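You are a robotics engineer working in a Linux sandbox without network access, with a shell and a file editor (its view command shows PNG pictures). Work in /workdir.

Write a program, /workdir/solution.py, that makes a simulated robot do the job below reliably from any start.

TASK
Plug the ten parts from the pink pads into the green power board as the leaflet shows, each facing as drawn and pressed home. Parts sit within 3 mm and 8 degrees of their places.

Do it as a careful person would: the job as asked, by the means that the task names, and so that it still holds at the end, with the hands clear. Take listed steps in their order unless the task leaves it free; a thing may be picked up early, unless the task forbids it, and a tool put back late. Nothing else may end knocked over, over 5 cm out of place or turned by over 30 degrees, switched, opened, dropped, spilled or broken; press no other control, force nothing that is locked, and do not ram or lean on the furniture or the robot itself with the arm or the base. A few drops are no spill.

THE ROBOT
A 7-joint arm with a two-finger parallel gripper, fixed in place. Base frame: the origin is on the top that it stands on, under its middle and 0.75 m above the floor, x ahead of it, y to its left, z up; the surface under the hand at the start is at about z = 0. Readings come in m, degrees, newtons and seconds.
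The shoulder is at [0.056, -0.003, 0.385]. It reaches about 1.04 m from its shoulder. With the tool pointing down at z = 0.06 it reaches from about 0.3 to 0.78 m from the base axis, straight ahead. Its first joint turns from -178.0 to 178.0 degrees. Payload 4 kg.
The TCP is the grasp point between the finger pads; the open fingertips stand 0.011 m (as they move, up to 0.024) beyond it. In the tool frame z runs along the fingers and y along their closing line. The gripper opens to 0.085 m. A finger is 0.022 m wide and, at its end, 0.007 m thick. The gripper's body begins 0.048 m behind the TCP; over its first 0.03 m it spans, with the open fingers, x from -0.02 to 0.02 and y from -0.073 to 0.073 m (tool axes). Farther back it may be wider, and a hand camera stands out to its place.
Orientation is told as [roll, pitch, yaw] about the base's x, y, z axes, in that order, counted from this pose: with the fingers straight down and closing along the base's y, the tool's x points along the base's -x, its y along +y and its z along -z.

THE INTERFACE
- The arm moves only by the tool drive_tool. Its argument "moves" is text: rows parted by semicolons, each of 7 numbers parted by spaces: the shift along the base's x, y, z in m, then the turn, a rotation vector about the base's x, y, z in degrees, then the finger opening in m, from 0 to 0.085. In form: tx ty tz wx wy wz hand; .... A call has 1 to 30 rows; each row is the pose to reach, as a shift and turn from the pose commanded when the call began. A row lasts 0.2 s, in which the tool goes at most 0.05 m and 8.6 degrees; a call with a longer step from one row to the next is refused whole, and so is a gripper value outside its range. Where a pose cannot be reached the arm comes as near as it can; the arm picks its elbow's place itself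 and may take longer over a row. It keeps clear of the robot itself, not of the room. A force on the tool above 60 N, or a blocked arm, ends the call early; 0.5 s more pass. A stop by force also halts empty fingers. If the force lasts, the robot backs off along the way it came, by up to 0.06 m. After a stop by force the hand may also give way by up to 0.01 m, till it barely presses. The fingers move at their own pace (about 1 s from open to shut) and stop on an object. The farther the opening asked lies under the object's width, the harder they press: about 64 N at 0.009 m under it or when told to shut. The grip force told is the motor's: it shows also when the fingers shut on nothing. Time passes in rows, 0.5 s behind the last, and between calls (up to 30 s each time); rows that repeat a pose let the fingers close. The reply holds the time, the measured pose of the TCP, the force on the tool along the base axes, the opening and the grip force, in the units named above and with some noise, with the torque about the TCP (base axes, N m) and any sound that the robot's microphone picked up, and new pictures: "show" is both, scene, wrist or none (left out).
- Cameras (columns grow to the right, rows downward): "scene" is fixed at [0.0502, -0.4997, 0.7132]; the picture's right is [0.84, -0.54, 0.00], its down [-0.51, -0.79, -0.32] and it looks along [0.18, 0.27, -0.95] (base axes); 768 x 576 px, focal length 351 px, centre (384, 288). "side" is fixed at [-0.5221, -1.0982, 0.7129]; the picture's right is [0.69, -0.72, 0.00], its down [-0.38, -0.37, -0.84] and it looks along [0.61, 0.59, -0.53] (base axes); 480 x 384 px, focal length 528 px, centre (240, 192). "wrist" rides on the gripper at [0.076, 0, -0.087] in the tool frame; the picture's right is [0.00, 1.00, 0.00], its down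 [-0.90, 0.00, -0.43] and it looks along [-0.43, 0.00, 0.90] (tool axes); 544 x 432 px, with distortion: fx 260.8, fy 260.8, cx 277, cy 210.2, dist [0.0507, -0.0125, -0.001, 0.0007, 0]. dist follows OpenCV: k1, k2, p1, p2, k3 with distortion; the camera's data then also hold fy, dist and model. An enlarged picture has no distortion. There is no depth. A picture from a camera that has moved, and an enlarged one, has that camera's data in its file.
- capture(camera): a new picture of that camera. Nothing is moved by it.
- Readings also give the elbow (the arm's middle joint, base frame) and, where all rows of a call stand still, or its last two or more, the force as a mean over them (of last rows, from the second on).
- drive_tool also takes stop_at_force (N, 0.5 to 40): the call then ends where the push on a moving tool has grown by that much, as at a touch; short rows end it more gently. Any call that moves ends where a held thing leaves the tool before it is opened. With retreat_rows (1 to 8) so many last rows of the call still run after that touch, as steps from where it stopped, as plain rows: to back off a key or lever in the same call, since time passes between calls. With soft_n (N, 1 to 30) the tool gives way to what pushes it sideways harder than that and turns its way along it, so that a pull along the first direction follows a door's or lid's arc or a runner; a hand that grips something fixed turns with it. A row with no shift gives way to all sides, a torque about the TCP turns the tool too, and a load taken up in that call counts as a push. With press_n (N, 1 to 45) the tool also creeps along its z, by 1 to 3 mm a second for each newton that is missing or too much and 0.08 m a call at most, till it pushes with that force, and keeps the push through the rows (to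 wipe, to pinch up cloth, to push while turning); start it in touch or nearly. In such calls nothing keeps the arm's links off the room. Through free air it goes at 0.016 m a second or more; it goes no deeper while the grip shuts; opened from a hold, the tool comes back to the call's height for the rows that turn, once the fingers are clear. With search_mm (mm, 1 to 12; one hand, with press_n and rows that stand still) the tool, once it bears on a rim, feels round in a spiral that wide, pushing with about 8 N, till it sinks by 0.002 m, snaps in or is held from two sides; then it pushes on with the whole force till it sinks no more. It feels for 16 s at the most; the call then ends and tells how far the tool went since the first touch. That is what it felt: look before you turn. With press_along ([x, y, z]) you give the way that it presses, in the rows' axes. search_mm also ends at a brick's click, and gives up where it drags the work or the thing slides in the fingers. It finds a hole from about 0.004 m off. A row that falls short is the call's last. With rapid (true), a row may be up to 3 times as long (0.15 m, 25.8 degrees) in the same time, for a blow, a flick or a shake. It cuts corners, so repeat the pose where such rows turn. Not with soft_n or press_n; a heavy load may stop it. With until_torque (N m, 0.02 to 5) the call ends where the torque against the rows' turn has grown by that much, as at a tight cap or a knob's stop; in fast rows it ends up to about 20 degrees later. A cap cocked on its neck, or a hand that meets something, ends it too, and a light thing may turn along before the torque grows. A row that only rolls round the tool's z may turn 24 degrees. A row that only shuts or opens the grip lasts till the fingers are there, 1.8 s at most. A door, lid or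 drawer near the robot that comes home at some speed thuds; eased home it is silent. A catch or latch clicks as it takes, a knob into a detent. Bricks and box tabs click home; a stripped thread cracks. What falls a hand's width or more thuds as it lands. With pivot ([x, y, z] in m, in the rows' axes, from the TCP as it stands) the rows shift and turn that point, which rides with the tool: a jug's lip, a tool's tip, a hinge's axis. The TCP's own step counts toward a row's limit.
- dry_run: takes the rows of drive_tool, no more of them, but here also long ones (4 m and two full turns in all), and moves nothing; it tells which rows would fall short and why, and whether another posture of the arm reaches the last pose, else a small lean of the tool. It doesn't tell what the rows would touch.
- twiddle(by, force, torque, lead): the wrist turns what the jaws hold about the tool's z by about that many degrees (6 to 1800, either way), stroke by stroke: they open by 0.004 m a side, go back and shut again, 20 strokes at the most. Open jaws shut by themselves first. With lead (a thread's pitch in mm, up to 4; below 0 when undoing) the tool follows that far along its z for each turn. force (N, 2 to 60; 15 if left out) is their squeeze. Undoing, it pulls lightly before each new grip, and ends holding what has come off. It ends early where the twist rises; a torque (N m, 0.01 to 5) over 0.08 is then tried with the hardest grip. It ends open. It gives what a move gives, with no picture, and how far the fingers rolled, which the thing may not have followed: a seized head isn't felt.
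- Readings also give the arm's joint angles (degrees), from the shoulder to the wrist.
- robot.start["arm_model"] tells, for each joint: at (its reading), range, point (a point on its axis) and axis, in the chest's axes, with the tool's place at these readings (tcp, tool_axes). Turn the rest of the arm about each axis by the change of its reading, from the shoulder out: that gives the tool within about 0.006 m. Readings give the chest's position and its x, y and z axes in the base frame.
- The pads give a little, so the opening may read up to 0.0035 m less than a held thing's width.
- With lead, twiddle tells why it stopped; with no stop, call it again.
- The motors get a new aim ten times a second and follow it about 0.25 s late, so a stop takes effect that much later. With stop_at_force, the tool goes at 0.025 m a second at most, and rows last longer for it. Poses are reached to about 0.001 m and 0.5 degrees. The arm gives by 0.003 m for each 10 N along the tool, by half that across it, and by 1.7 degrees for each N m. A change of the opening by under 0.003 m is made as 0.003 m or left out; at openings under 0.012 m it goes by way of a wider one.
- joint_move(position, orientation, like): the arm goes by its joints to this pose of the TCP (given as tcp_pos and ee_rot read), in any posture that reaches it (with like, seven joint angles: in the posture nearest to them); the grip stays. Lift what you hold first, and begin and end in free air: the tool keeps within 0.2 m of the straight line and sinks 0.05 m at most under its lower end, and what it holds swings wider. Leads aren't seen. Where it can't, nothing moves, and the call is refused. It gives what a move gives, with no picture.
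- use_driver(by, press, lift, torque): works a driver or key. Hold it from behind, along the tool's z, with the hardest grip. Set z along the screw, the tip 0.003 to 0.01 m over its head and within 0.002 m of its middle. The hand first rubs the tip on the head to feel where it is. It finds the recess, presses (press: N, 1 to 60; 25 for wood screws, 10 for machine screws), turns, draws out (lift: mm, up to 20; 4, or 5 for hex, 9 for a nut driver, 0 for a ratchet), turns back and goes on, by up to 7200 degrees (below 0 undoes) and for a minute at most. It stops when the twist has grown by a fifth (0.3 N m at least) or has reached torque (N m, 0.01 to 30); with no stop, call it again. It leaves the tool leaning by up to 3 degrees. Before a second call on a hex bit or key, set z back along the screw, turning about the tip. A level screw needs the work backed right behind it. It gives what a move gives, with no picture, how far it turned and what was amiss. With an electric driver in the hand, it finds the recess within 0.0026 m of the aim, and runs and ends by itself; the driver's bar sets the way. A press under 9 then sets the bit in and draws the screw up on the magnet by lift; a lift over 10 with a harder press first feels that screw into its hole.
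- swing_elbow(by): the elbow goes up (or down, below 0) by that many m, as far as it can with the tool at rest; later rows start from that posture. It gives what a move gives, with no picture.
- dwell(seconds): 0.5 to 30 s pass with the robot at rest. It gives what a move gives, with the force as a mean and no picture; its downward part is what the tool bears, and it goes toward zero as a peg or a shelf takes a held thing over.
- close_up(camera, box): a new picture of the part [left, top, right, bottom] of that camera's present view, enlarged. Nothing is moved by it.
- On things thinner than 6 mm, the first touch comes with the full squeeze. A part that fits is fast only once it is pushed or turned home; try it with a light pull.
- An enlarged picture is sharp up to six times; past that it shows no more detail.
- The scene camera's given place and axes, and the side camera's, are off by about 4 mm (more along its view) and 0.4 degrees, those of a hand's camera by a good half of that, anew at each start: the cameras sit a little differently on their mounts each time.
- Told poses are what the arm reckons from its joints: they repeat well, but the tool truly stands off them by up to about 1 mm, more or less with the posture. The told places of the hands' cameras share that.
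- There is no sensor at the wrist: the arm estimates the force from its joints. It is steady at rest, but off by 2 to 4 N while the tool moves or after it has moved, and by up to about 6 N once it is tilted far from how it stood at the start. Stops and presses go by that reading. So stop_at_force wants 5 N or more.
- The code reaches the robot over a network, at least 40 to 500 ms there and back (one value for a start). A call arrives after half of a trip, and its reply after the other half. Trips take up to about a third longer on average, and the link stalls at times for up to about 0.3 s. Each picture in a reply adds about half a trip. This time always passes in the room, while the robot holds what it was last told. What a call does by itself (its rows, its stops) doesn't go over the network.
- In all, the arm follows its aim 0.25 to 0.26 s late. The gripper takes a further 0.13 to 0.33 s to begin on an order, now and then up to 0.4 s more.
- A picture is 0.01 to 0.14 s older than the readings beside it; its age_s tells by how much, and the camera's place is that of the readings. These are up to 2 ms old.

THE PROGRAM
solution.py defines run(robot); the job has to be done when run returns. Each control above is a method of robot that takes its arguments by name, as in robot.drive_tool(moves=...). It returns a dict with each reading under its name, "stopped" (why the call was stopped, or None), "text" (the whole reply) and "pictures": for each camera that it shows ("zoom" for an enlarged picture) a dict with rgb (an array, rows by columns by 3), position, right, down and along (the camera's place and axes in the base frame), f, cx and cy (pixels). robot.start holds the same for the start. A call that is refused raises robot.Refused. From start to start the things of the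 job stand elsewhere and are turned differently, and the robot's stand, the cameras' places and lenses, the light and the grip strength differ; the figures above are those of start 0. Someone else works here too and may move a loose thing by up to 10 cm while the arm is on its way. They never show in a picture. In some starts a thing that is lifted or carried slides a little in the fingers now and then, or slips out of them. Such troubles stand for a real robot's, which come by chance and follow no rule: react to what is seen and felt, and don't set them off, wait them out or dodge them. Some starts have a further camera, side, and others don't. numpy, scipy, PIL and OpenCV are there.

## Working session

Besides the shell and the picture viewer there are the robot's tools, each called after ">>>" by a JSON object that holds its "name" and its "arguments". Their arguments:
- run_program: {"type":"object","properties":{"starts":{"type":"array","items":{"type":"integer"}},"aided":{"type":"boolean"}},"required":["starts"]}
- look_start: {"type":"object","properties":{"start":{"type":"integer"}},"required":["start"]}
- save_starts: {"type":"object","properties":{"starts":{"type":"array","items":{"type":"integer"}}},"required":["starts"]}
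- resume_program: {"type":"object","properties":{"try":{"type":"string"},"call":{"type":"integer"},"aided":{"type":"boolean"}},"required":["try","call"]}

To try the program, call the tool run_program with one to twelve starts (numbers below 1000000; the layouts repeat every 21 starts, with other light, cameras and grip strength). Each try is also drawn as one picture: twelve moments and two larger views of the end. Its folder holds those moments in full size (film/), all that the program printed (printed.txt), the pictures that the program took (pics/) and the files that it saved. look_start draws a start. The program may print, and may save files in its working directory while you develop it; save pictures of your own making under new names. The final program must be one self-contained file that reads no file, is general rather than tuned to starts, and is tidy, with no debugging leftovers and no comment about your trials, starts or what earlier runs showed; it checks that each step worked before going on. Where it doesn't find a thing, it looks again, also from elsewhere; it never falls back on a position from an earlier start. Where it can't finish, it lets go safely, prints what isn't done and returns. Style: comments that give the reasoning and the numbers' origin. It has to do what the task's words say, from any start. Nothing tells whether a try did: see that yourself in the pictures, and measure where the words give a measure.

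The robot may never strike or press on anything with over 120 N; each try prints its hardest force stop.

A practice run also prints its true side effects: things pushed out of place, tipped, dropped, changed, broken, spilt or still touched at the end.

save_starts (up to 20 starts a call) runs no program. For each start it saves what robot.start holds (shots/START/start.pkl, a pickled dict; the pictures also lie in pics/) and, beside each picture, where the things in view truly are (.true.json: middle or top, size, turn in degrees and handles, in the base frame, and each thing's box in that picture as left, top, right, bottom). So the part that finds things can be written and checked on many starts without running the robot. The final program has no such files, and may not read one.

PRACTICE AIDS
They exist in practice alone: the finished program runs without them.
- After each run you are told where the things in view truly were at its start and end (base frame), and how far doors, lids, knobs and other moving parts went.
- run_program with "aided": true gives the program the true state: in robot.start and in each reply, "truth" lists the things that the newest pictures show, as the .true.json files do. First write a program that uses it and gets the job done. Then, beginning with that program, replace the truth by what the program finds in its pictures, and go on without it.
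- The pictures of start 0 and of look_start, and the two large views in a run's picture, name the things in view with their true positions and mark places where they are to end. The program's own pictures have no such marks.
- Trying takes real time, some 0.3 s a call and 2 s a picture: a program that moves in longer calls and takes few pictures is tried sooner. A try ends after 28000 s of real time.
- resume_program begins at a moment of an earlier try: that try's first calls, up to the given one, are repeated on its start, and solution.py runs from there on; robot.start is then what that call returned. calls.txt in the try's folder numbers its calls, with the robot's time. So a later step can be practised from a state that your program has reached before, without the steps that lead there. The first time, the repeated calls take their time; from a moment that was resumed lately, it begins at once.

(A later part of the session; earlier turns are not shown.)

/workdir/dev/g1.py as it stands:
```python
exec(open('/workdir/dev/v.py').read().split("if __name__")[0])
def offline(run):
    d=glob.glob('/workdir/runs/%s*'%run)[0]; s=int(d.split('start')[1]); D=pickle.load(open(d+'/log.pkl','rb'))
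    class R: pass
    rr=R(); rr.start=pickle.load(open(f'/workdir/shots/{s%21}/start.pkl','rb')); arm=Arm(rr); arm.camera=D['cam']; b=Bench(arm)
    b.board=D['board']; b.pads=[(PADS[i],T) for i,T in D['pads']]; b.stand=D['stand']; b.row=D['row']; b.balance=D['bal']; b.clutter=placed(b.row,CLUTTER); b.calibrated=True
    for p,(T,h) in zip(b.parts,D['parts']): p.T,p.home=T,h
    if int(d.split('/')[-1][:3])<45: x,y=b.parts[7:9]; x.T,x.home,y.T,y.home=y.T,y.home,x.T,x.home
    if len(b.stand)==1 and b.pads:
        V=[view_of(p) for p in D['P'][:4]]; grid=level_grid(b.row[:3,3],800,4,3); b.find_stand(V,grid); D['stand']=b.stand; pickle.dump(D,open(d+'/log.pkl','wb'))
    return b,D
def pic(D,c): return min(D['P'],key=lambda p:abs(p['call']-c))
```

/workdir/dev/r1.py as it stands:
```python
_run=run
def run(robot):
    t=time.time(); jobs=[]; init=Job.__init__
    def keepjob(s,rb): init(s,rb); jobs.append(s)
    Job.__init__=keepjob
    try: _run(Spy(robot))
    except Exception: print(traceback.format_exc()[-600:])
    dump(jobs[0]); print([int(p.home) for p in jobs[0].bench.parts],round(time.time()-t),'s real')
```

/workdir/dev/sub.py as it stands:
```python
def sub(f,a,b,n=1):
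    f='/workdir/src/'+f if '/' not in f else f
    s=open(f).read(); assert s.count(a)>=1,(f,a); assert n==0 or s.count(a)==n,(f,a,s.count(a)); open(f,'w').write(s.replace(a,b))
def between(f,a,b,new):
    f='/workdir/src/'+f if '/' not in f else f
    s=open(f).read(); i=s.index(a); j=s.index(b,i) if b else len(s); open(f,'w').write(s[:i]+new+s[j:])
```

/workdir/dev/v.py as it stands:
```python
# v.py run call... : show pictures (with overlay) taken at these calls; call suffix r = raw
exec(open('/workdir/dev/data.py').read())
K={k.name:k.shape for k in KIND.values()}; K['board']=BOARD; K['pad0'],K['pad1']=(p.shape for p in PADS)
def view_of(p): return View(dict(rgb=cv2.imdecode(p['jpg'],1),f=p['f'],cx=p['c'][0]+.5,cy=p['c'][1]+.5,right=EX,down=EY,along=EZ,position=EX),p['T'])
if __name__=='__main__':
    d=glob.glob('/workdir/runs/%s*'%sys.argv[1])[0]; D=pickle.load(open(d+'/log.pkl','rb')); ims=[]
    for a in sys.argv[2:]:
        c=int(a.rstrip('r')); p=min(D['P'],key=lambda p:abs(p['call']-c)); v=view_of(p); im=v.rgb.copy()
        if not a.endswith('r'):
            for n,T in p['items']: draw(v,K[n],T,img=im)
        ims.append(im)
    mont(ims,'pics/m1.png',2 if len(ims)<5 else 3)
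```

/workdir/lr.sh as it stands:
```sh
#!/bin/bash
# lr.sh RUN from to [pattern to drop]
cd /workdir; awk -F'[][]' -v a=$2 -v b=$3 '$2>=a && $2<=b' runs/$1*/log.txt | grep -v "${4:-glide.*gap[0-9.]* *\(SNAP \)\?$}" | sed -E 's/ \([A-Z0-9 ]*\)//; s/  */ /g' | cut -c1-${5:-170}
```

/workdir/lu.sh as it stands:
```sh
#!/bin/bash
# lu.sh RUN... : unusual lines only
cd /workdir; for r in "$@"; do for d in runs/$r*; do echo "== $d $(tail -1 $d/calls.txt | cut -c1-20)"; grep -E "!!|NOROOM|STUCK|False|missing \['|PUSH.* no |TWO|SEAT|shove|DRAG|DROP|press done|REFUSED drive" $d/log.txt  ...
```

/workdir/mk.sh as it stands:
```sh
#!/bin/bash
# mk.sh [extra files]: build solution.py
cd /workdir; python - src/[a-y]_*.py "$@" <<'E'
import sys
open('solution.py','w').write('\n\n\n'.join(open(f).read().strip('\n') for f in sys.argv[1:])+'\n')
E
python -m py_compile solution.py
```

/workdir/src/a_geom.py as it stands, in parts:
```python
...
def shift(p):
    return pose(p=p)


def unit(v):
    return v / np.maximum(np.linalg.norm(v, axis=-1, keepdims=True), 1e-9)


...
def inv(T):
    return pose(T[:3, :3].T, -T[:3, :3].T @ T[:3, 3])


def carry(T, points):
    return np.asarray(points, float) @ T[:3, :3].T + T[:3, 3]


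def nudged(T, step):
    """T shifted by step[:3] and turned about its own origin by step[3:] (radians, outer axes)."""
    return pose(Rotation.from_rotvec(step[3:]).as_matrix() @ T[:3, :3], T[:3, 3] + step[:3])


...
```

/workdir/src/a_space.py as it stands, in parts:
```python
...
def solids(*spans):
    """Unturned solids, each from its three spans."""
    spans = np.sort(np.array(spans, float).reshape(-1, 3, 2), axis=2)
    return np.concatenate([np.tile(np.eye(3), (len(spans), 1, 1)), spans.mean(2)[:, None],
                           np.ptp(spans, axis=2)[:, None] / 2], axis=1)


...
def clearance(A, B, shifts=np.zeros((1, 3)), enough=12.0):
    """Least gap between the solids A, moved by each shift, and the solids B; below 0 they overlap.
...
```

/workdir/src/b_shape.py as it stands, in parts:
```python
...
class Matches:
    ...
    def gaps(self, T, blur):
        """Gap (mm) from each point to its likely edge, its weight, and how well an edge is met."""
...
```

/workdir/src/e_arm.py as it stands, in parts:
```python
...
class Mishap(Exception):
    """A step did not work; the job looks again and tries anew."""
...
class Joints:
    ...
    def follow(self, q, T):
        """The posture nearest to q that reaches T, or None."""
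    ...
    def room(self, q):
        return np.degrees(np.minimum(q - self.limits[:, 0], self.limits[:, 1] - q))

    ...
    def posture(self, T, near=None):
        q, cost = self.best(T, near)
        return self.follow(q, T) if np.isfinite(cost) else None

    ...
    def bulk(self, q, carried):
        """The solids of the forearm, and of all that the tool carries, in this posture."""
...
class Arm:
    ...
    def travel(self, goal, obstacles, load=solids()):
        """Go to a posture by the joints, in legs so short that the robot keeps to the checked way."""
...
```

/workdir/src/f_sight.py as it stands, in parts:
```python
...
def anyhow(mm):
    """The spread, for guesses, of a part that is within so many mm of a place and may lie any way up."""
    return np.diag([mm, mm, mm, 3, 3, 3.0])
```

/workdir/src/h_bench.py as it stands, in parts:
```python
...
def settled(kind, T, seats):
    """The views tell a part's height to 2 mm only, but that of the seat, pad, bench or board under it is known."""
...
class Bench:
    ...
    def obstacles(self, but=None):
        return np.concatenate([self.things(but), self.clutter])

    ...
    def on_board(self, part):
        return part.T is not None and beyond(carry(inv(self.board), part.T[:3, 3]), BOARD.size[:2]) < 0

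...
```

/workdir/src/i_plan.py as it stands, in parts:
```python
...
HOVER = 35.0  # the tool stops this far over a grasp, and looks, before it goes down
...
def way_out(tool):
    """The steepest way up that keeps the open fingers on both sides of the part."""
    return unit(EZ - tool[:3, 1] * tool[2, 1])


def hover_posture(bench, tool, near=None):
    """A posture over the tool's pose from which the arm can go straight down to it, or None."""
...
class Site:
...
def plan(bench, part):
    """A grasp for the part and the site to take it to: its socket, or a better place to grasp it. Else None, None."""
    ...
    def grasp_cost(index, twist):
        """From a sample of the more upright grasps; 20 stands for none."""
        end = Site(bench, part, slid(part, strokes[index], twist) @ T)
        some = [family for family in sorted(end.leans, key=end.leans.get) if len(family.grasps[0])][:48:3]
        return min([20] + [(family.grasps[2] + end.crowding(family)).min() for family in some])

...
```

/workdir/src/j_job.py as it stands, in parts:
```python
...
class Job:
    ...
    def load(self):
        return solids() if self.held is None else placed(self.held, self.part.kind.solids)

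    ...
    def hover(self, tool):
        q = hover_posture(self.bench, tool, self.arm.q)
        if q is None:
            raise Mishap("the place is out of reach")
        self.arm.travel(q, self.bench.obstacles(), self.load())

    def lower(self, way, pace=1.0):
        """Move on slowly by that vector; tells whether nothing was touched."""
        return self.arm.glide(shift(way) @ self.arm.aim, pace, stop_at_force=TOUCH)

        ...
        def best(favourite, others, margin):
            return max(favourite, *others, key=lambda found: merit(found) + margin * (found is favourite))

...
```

```bash
cd /workdir && ./lr.sh 056_start319 150 310 "glide\|grip \|pad " 190 | head -70
```

```text
[157] put_down done
[161] inspect controller True 0.33/0.76 [78.0,-601.4,15.7]
[162] PLAN controller at [78.0,-601.4,15.1] tilt90 dir 1s w45.7 bite5.1 ax0 lean 35/55 camup tip [-0.8,1.1,2.5]
[172] draw_out done
[172] pick done
[173] !! insert Mishap the place is out of reach
[181] recovered
[193] board [18.1,-433.7,22.0] -89.0
[204] spot missing ['controller']
[208] inspect controller True 0.33/0.77 [78.5,-601.0,15.9]
[209] PLAN controller at [78.5,-601.0,15.1] tilt90 dir 0s w45.7 bite5.1 ax0 lean 35/55 camup tip [-0.8,1.1,2.5]
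[220] draw_out done
[220] pick done
[221] !! insert Mishap the place is out of reach
[229] recovered
[243] board [18.1,-434.0,22.0] -89.0
[254] spot missing ['controller']
[260] inspect controller True 0.32/0.78 [78.3,-601.8,15.2]
[261] PLAN controller at [78.3,-601.8,15.0] tilt90 dir 0s w45.7 bite5.1 ax0 lean 35/55 camup tip [-0.8,1.1,2.5]
[274] draw_out done
[274] pick done
[280] board [0.0,0.0,0.0] 0.78
[283] board [0.3,0.1,-0.1] 0.72
[300] PUSH controller (0.1,0.2)6.4@3 5.5@6 5.3@10 4.1@14 3.5@17 2.8@21 [1/2.9] (0.2,0.3)-0.2@22 (0.2,0.2)-0.2@1 SNAP
[303] insert done
[304] board [0.2,-0.0,0.7] 0.74
[305] shows_home controller True 0.71 [0.3,-0.1,-0.0,0.3,-0.1,-0.4]
[310] inspect display True 0.85/0.78 [65.1,-247.1,17.3]
```

```bash
cd /workdir && ./lr.sh 056_start319 555 850 "glide\|grip [0-9.]* ->\|pad " 230 | head -90
```

```text
[557] inspect relay True 0.49/0.85 [-19.4,-595.5,14.0]
[558] PLAN relay at [-19.4,-595.5,13.5] tilt90 dir 1s w21.7 bite6.7 ax0 lean 60/30 camdn tip [0.0,4.6,8.0]
[572] held [0.4,0.2,0.4] [0.0,0.1,-0.0] 0.69 grip 21.9 60N
[574] draw_out done
[574] pick done
[575] held [0.4,0.2,0.4] [0.0,0.4,0.0] 0.69 grip 21.9 60N
[578] board [0.8,-0.0,-0.6] 0.59
[579] held [0.6,0.1,5.1] [-0.0,0.4,0.0] 0.64 grip 21.9 59N
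[581] board [-0.1,0.0,-0.1] 0.61
[582] held [0.7,0.1,5.2] [-0.1,0.8,-0.0] 0.59 grip 21.9 60N
[592] PUSH relay (-0.0,0.1)7.5@1 7.4@5 7.3@9 7.4@16 7.3@20 7.5@26 [1/7.6] 7.3@1 no 26
[593] held [0.5,-0.0,5.1] [0.1,0.5,-0.1] 0.43 grip 21.9 60N
[596] board [0.1,-0.2,0.6] 0.62
[597] held [0.6,0.1,5.2] [-0.1,0.7,-0.1] 0.57 grip 21.9 60N
[625] PUSH relay (-0.4,0.1)7.4@0 6.8@5 6.9@9 6.9@13 6.8@19 6.9@23 [1/7.0] 6.9@28 [1/7.0] 7.0@33 [1/7.0] 6.9@37 [1/6.9] 6.6@41 [1/6.8] 5.5@44 [1/6.6] 5.7@48 [1/7.0] 7.0@2 no 48
[626] held [-1.0,-0.1,2.9] [0.4,1.2,-0.3] 0.44 grip 21.9 60N
[629] insert done
[633] inspect relay False 0.18/0.19 [-0.7,-469.8,45.5]
[646] board [18.1,-434.7,22.0] -88.9
[657] spot missing ['relay', 'blue fuse (15 A)']
[662] spot missing []
[667] inspect relay False 0.49/0.26 [12.2,-456.3,43.0]
[667] spot missing ['relay']
[672] spot missing []
[686] inspect relay True 0.76/0.80 [10.3,-467.5,38.8]
[692] inspect relay True 0.65/0.69 [10.3,-467.3,38.9]
[692] PLAN relay at [10.3,-467.3,39.0] tilt115 TWO>90 19s w21.7 bite7.2 ax0 lean 10/15 camup tip [0.0,-1.6,6.2]
[701] held [0.1,0.2,0.1] [-0.1,0.1,-0.1] 0.68 grip 21.9 60N
[703] !! draw_out Slipped the part slipped out of the fingers
[703] !! pick Slipped the part slipped out of the fingers
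[705] recovered
[719] board [18.0,-434.5,22.0] -89.0
[730] spot missing ['relay']
[735] spot missing []
[739] inspect relay True 0.42/0.71 [11.5,-460.9,31.2]
[739] PLAN relay at [11.5,-460.9,31.8] tilt95 TWO>90 20s w21.7 bite5.9 ax0 lean 10/5 camup tip [0.0,-0.6,1.9]
[752] held [0.1,0.1,0.4] [0.3,0.9,-0.1] 0.63 grip 21.9 60N
[754] draw_out done
[754] pick done
[757] held [0.2,0.2,0.5] [0.4,-0.1,-0.2] 0.69 grip 21.9 60N
[768] put_down done
[773] inspect relay True 0.56/0.82 [-18.3,-595.3,13.9]
[774] PLAN relay at [-18.3,-595.3,13.5] tilt90 dir 1s w21.7 bite6.7 ax0 lean 60/30 camdn tip [0.0,4.6,8.0]
[781] held [0.2,0.2,0.3] [0.0,0.0,0.4] 0.68 grip 21.9 60N
[783] draw_out done
[783] pick done
[784] held [0.2,0.2,0.3] [0.0,0.2,0.2] 0.69 grip 21.9 60N
[787] board [-0.3,-0.0,-0.3] 0.61
[788] held [-0.0,0.3,0.2] [0.5,-0.3,0.1] 0.53 grip 21.9 60N
[790] board [0.1,-0.2,-0.1] 0.62
[791] held [-0.0,0.3,0.2] [0.4,-0.3,0.0] 0.42 grip 21.9 60N
[798] PUSH relay (0.2,0.1)8.9@3 8.9@9 8.9@13 8.9@1 no 13
[799] held [0.1,0.3,0.2] [0.3,-1.4,0.0] 0.35 grip 21.9 60N
[802] board [-0.2,-0.1,0.5] 0.61
[803] held [-0.0,0.3,0.2] [0.4,-0.3,0.0] 0.51 grip 21.9 60N
[814] PUSH relay (0.2,0.1)8.2@2 8.2@7 8.1@11 8.2@1 no 11
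[815] held [0.1,0.4,0.2] [0.2,-1.2,0.1] 0.35 grip 21.9 59N
[818] board [0.2,-0.1,0.0] 0.62
[819] held [-0.0,0.3,0.2] [0.5,-0.4,0.0] 0.50 grip 21.9 60N
[824] PUSH relay (0.4,1.2)8.4@2 8.3@7 8.3@11 8.6@2 no 11
[825] held [-0.5,0.3,0.9] [0.3,-1.1,-0.1] 0.38 grip 21.9 59N
[828] board [0.1,0.2,-0.2] 0.62
[829] held [-0.6,0.3,0.8] [0.3,-1.0,-0.1] 0.53 grip 21.9 59N
[836] PUSH relay (0.3,-1.0)8.5@3 8.5@8 8.4@12 8.5@2 no 12
[837] held [-0.5,0.4,0.8] [0.2,-1.3,-0.1] 0.39 grip 21.9 60N
[840] board [-0.1,-0.1,-0.0] 0.61
[841] held [-0.4,0.2,0.9] [0.4,0.0,-0.4] 0.57 grip 21.9 60N
```

```bash
cd /workdir && cat > dev/q22.py <<'E'
exec(open('/workdir/dev/g1.py').read())
b,D=offline('056_start319'); P=b.parts[0]; arm=b.arm; J=arm.joints
for p in b.parts: p.home=False; p.T=None
T=[p['items'][0][1] for p in D['P'] if p['tag']=='insp' and p['call']<162][-1]
P.T=settled(P.kind,T,[]); g,goal=plan(b,P); P.T=None
v=[p for p in D['P'] if p['tag']=='held' and p['call']<=173][-1]; held=inv(v['tool'])@v['items'][0][1]
for h in (inv(g.G),held):
    tool=b.board@P.socket.home@inv(h)
    for wish in (v['q'],None):
        q0,c=J.best(tool,wish); q=J.posture(tool,wish)
        print(c,q is not None and (J.room(q).round(1),clearance(J.bulk(q,solids()),b.obstacles())[0],J.follow(q,shift(HOVER*way_out(tool))@tool) is not None))
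E
python dev/q22.py; ./lr.sh 056_start319 842 875 "glide\|grip [0-9.]* ->\|pad " 230 | head -12; cat runs/05[0-6]*/printed.txt | grep -v "^\[\|All ten" | sed 's/the [a-z ]*([A-Z0-9 ]*)/X/' | sort | uniq -c | sort -rn | head -20
```

```text
0.4335754408531195 (array([ 35. ,  53.1, 155.3,  49.6, 148.4,  62.8,  22.7]), np.float64(12.0), True)
0.1781136701227368 (array([ 35. ,  53.1, 155.3,  49.6, 148.4,  62.8,  22.7]), np.float64(12.0), True)
0.4322771608025464 (array([ 35. ,  52.5, 155.4,  50.5, 148.5,  61.5,  22.7]), np.float64(9.887890327287323), True)
0.17832841353875317 (array([ 35. ,  52.5, 155.4,  50.5, 148.5,  61.5,  22.7]), np.float64(9.887890327287323), True)
[855] PUSH relay (-0.2,0.5)8.7@1 7.5@4 6.8@7 6.4@12 6.1@15 4.9@17 4.6@21 [1/4.5] 3.9@25 [1/3.9] (0.1,0.5)-0.2@22 (0.0,0.6)-0.2@-1 SNAP
[858] insert done
[859] board [-0.1,-0.1,0.0] 0.63
[860] shows_home relay True 0.80 [-0.0,-0.0,0.1,0.9,-0.1,0.2]
[866] inspect relay True 0.38/0.77 [92.6,-686.2,16.5]
[867] PLAN relay at [92.6,-686.2,17.1] tilt0 dir 1s w21.7 bite10.8 ax0 lean 5/5 camdn tip [0.0,-0.6,4.9]
     16 the part slipped out of the fingers; looking again
     14 test drop; looking again
      7 X; looking again
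      7 X has slid too far in the fingers; looking again
      6 the place is out of reach; looking again
      5 X is nowhere in sight; looking again
      5 X
      4 X is nowhere in sight
      3 home True
      3 X is not where it was; looking again
      2 radio (RADIO) 0 inf
      2 X do not find their holes; looking again
      2   File "solution.py", line 2330, in g
      2     try: out=f(self,*a,**k)
      2              ~^^^^^^^^^^^^^
      2 
      1 the tool fell short of its place; looking again
      1 red fuse (10 A) 8 4.6
      1 red fuse (10 A) 8 4.2
      1 radio 1.0 inf
```

```bash
cd /workdir && python - <<'E'
exec(open('dev/sub.py').read())
between('j_job.py','    def hover(self, tool):','    def lower(','''    def hover(self, tool):
        """Travel to a pose over this one."""
        # A pose that was planned near a limit may lie just beyond it once measured; the limits have that to spare.
        steps = np.diag([4, 4, 4, 0.015, 0.015, 0.015])
        for step in (np.zeros(6), *steps, *-steps):
            q = hover_posture(self.bench, nudged(tool, step), self.arm.q)
            q = None if q is None else self.arm.joints.follow(q, shift(HOVER * way_out(tool)) @ tool)
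            if q is not None:
                return self.arm.travel(q, self.bench.obstacles(), self.load())
        raise Mishap("the place is out of reach")

''')
E
./mk.sh; grep -l "out of reach" runs/05[0-6]*/printed.txt; grep -h -B3 "out of reach" runs/05[0-5]*/log.txt | cut -c1-150 | head -30; for r in runs/056_start3{12,13,14,15,17,18,21,22,23}; do ./lu.sh $(basename $r) | grep -v "PLAN" | cut -c1-200; done
```

```text
runs/054_start307/printed.txt
runs/056_start319/printed.txt
[1427] draw_out done
[1427] pick done
[1428]   held [0.0,0.0,0.2] [0.0,-0.6,0.0] 0.77 grip 19.2 64N
[1428] !! stand Mishap the place is out of reach
--
[1487] draw_out done
[1487] pick done
[1488]   held [0.2,0.0,0.3] [0.1,-0.9,-0.1] 0.75 grip 19.2 64N
[1488] !! stand Mishap the place is out of reach
--
[1552] draw_out done
[1552] pick done
[1553]   held [0.3,0.0,0.1] [0.1,-0.4,-0.1] 0.77 grip 19.2 65N
[1553] !! stand Mishap the place is out of reach
--
[1616] draw_out done
[1616] pick done
[1617]   held [-0.4,-0.0,-0.1] [0.0,-0.6,-0.0] 0.72 grip 19.2 64N
[1617] !! stand Mishap the place is out of reach
== runs/056_start312 771 1189.9 s close_u
[477] DRAG blue fuse open 0 [33.2,10.9] -50 from [-0.5,-676.0,8.3] top 35.3
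[492] inspect blue fuse False -0.16/0.00 [27.7,-666.6,-0.8]
[534] shove done
[752] shows_home driver False 0.51 [-0.2,0.6,0.1,5.5,1.3,-0.7]
== runs/056_start313 719 1099.1 s close_u
[451] !! pick Mishap the blue fuse is not where it was
[491] shove done
[508] shove done
== runs/056_start314 669 1046.5 s close_u
== runs/056_start315 748 1261.1 s close_u
[233] !! travel Slipped the part slipped out of the fingers
[233] !! insert Slipped the part slipped out of the fingers
== runs/056_start317 655 1075.3 s close_u
== runs/056_start318 655 1175.6 s close_u
[460] inspect blue fuse False -0.74/0.06 [129.2,-685.4,-24.9]
== runs/056_start321 779 1191.2 s close_u
[202] PUSH driver (0.4,-0.0)6.3@1 5.0@4 4.9@10 4.9@16 4.8@21 [0/4.9] 4.8@26 [0/4.8] 4.7@33 [0/4.8] 4.8@37 [0/4
[634] PUSH blue fuse 6.2@14 6.9@2 no 14
[646] PUSH blue fuse 6.3@12 7.2@4 no 12
[657] PUSH blue fuse 6.0@14 6.8@2 no 14
[667] PUSH blue fuse 6.5@10 7.2@2 no 10
[738] PUSH terminal plug 7.3@16 7.5@1 no 16
== runs/056_start322 674 1144.7 s close_u
[120] PUSH display  5.6@15 6.2@3 no 15
[224] PUSH driver  6.4@15 6.3@2 no 15
[482] shove done
[499] !! watch_part Unseen the blue fuse does not show in the fingers as it should
[652] shows_home driver False 0.50 [0.2,-0.8,0.8,-5.0,-2.7,0.8]
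== runs/056_start323 684 1260.6 s close_u
```

```bash
cd /workdir && ./lr.sh 056_start312 470 560 "grip [0-9.]* ->\|pad " 170 | head -50; ./lr.sh 056_start312 750 775 "grip [0-9.]* ->\|pad " 170; ./lr.sh 054_start307 1410 1445 "glide\|grip [0-9.]* ->\|pad " 170
```

```text
[476] inspect blue fuse True 0.76/0.86 [4.3,-672.0,8.4]
[477] PLAN NOROOM blue fuse [4.3,-672.0,7.9] 1s
[477] DRAG blue fuse open 0 [33.2,10.9] -50 from [-0.5,-676.0,8.3] top 35.3
[483] glide z35.6 aim30.8 xy [-0.8,-0.6] F [-0.0,-2.0,-0.0] gap0.0 SNAP stopped in r
[484] glide z35.5 aim33.6 xy [0.2,-0.2] F [0.0,-0.0,2.0] gap0.0 SNAP 
[485] glide z33.8 aim33.6 xy [0.3,-0.3] F [-2.0,1.0,-0.0] gap0.0 SNAP 
[487] drag done
[492] inspect blue fuse False -0.16/0.00 [27.7,-666.6,-0.8]
[507] board [31.5,-407.9,22.0] -176.6
[517] spot missing []
[523] inspect blue fuse True 0.63/0.84 [5.1,-671.5,8.5]
[524] PLAN NOROOM blue fuse [5.1,-671.5,7.9] 1s
[529] glide z33.7 aim34.0 xy [0.1,0.0] F [-3.0,1.0,-0.0] gap0.0 SNAP 
[531] glide z35.4 aim34.0 xy [0.1,0.3] F [0.0,-2.0,1.0] gap0.0 SNAP 
[534] shove done
[540] inspect blue fuse True 0.68/0.89 [-5.8,-664.9,9.1]
[541] PLAN blue fuse at [-5.8,-664.9,7.9] tilt86 TWO>86 11s w19.1 bite3.3 ax0 lean 1/1 camdn tip [0.0,0.7,1.7]
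[546] glide z49.6 aim49.5 xy [-0.2,0.1] F [-0.0,-1.0,-2.0] gap24.8 SNAP 
[547] glide z49.8 aim49.5 xy [0.5,0.2] F [-1.0,-2.0,-2.0] gap24.8 SNAP 
[548] glide z49.4 aim49.5 xy [0.2,-0.1] F [-0.0,-1.0,-2.0] gap24.8 SNAP 
[549] glide z31.5 aim31.5 xy [-0.1,-0.1] F [-1.0,0.0,0.0] gap24.8 SNAP 
[551] held [-0.5,-0.1,-0.1] [0.3,-0.1,-0.4] 0.79 grip 19.2 68N
[553] draw_out done
[553] pick done
[555] held [-0.5,-0.2,-0.1] [0.2,-0.2,-0.4] 0.81 grip 19.2 68N
[556] glide z38.9 aim39.3 xy [-0.0,-0.2] F [-0.0,-1.0,-1.0] gap19.2 SNAP 
[557] glide z31.7 aim27.3 xy [0.3,-0.2] F [-0.0,0.0,-2.0] gap19.2 SNAP stopped in r
[560] put_down done
[752] shows_home controller True 0.65 [-0.3,0.5,0.4,0.8,0.3,0.1]
[752] shows_home display True 0.67 [-0.1,0.5,0.1,0.7,0.2,0.2]
[752] shows_home driver False 0.51 [-0.2,0.6,0.1,5.5,1.3,-0.7]
[752] shows_home driver True 0.57 [0.0,0.5,0.4,-0.3,-0.6,-0.3]
[752] shows_home radio True 0.65 [-0.0,-0.0,0.1,-0.2,-1.3,0.3]
[752] shows_home relay True 0.65 [0.1,0.4,-0.0,-0.0,-0.1,-0.3]
[752] shows_home relay True 0.64 [0.2,0.4,0.2,-0.0,-0.5,-0.3]
[752] shows_home red fuse True 0.59 [-0.0,0.4,0.0,-1.4,0.9,0.6]
[752] shows_home blue fuse True 0.62 [0.1,0.4,0.1,-0.8,0.1,-0.4]
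[752] shows_home terminal plug True 0.79 [0.1,0.2,0.1,-0.9,-0.7,0.2]
[757] inspect driver True 0.77/0.80 [41.1,-439.9,31.0]
[767] board [31.7,-408.7,22.0] -176.6
[771] shows_home controller True 0.69 [-0.3,-0.1,0.3,0.2,0.1,0.0]
[771] shows_home display True 0.67 [-0.1,0.0,0.0,0.8,0.2,0.2]
[771] shows_home driver True 0.55 [-0.2,-0.1,0.1,-0.1,0.9,-0.0]
[771] shows_home driver True 0.58 [0.0,-0.0,0.4,-0.3,-1.0,-0.6]
[771] shows_home radio True 0.69 [-0.1,-0.5,-0.1,-0.1,-1.3,0.2]
[771] shows_home relay True 0.64 [-0.0,-0.0,-0.0,0.0,-0.0,-0.1]
[771] shows_home relay True 0.66 [-0.0,-0.1,-0.2,-0.1,-0.1,-0.5]
[771] shows_home red fuse True 0.60 [-0.0,-0.1,-0.1,-0.8,0.4,0.3]
[771] shows_home blue fuse True 0.62 [0.2,-0.1,0.0,-0.4,-0.6,-0.3]
[771] shows_home terminal plug True 0.74 [0.1,-0.1,0.1,-0.9,-1.3,0.5]
[771] recovered
[1413] inspect red fuse True 0.90/0.86 [69.7,-649.6,8.0]
[1414] PLAN red fuse at [69.7,-649.5,7.9] tilt86 SEAT 9s w19.1 bite2.7 ax0 lean 46/40 camup tip [0.0,-6.6,3.2]
[1425] held [0.0,-0.1,0.2] [-0.1,-0.7,0.0] 0.75 grip 19.2 64N
[1427] draw_out done
[1427] pick done
[1428] held [0.0,0.0,0.2] [0.0,-0.6,0.0] 0.77 grip 19.2 64N
[1428] !! stand Mishap the place is out of reach
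[1432] held [0.0,-0.1,0.2] [-0.1,-0.5,0.1] 0.75 grip 19.2 64N
[1439] put_down done
[1441] recovered
```

```bash
cd /workdir && python dev/v.py 056_start312 474 477 490 492 522 526
```

```text
(no output)
```

View /workdir/pics/m1.png

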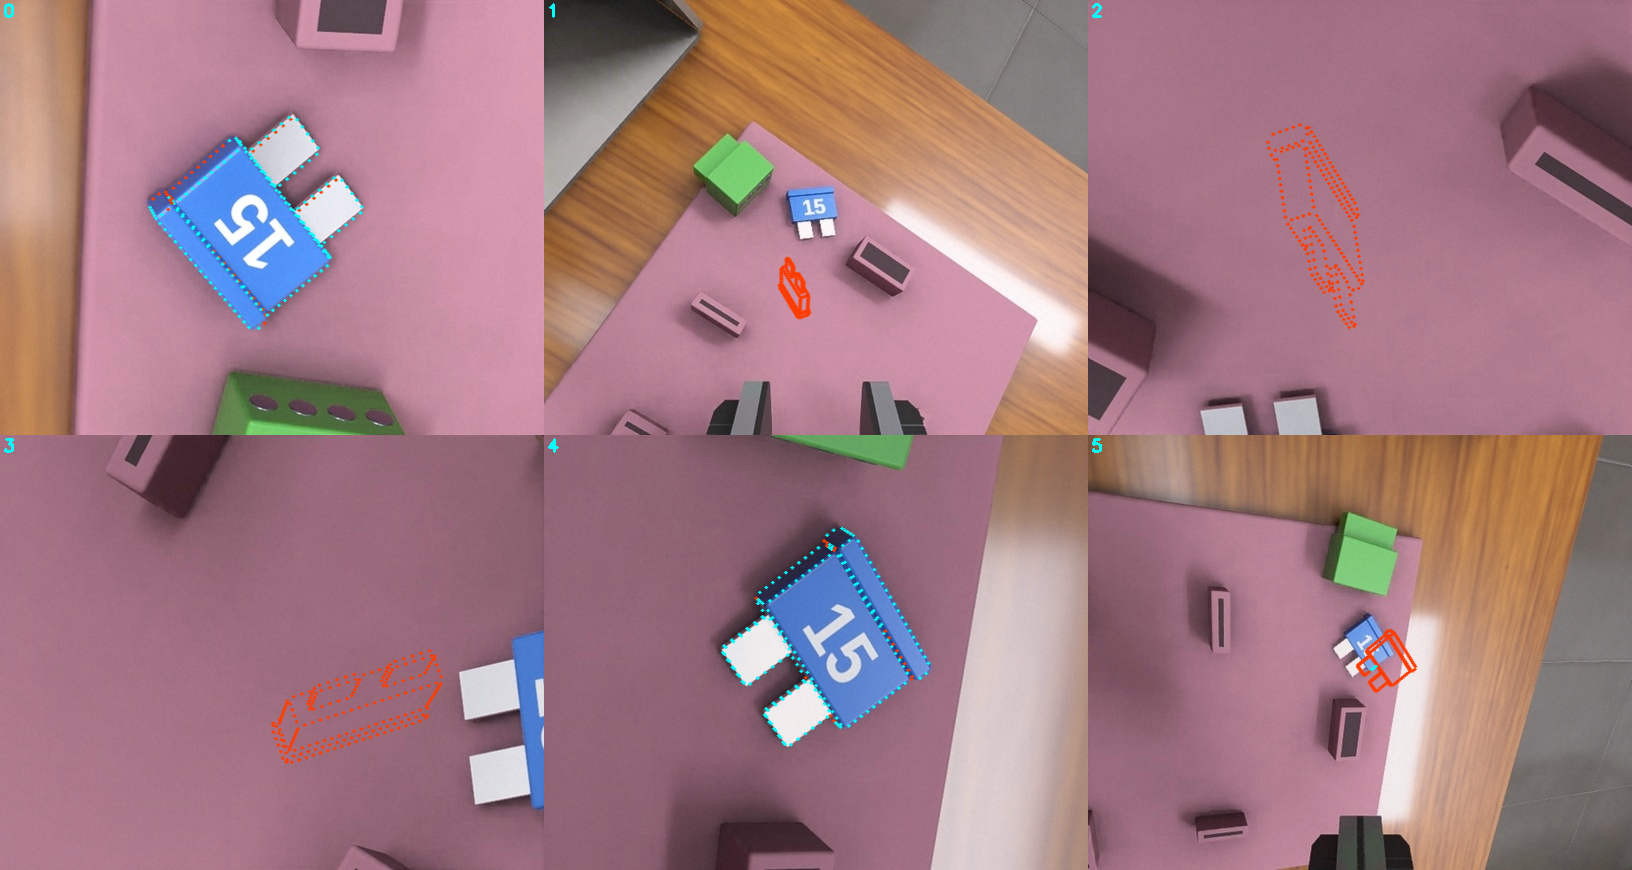

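```bash
cd /workdir && python - <<'E'
exec(open('dev/sub.py').read())
between('i_plan.py','''            # It had better go away from the tools''','''            if twist == 0 and''','''            # It had better go away from the tools and the bench's edge, and not the way that it would not go before.
            cost = 0.07 * max(abs(carry(inv(bench.row), middle + stroke)[1]) - 60, 0) - 0.3 * gaps[-1, index]
            cost += 4 * sum(way @ unit(stroke) > 0.8 for way in in_vain)
            # A drag may end 4 mm off on the smooth board, and fail elsewhere. A shove turns the part anyhow.
            options.append((cost + grasp_cost(index, twist) + (2 if bench.on_board(part) else 8), stroke, twist))
''')
E
./mk.sh; cat > dev/q23.py <<'E'
exec(open('/workdir/dev/g1.py').read())
b,D=offline('054_start307'); P=b.parts[7]; arm=b.arm; J=arm.joints
for p in b.parts[7:]: p.home=False; p.T=None
T=[p['items'][0][1] for p in D['P'] if p['tag']=='insp' and p['call']<1414][-1]
P.T=settled(P.kind,T,[]); g,goal=plan(b,P); P.T=None; print(goal.T[:3,3],goal.threaded)
v=[p for p in D['P'] if p['tag']=='held' and p['call']<=1428][-1]; held=inv(v['tool'])@v['items'][0][1]
for h in (inv(g.G),held):
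    tool=goal.T@inv(h)
    for wish in (v['q'],None):
        q0,c=J.best(tool,wish); q=J.posture(tool,wish)
        print(c,q is not None and (J.room(q).round(1),clearance(J.bulk(q,solids()),b.obstacles())[0],J.follow(q,shift(HOVER*way_out(tool))@tool) is not None))
    steps = np.diag([4, 4, 4, 0.015, 0.015, 0.015])
    for step in (np.zeros(6), *steps, *-steps):
        q = hover_posture(b, nudged(tool, step), v['q'])
        print(int(q is not None and J.follow(q, shift(HOVER * way_out(tool)) @ tool) is not None),end='')
    print()
E
python dev/q23.py
```

```text
[  40.98 -687.36   17.  ] True
0.5846984861401996 (array([102. ,  35.5, 170. ,  16.9, 141.8,  32.3,  61. ]), np.float64(12.0), True)
0.19039622634934641 (array([101.3,  35.4, 175. ,  16.8, 136.8,  31.8,  60.2]), np.float64(12.0), True)
1011001101110
inf False
inf False
0011001100110
```

```bash
cd /workdir && ./mk.sh dev/hook.py dev/r1.py && cp -r src keep/src_057
```

```text
(no output)
```

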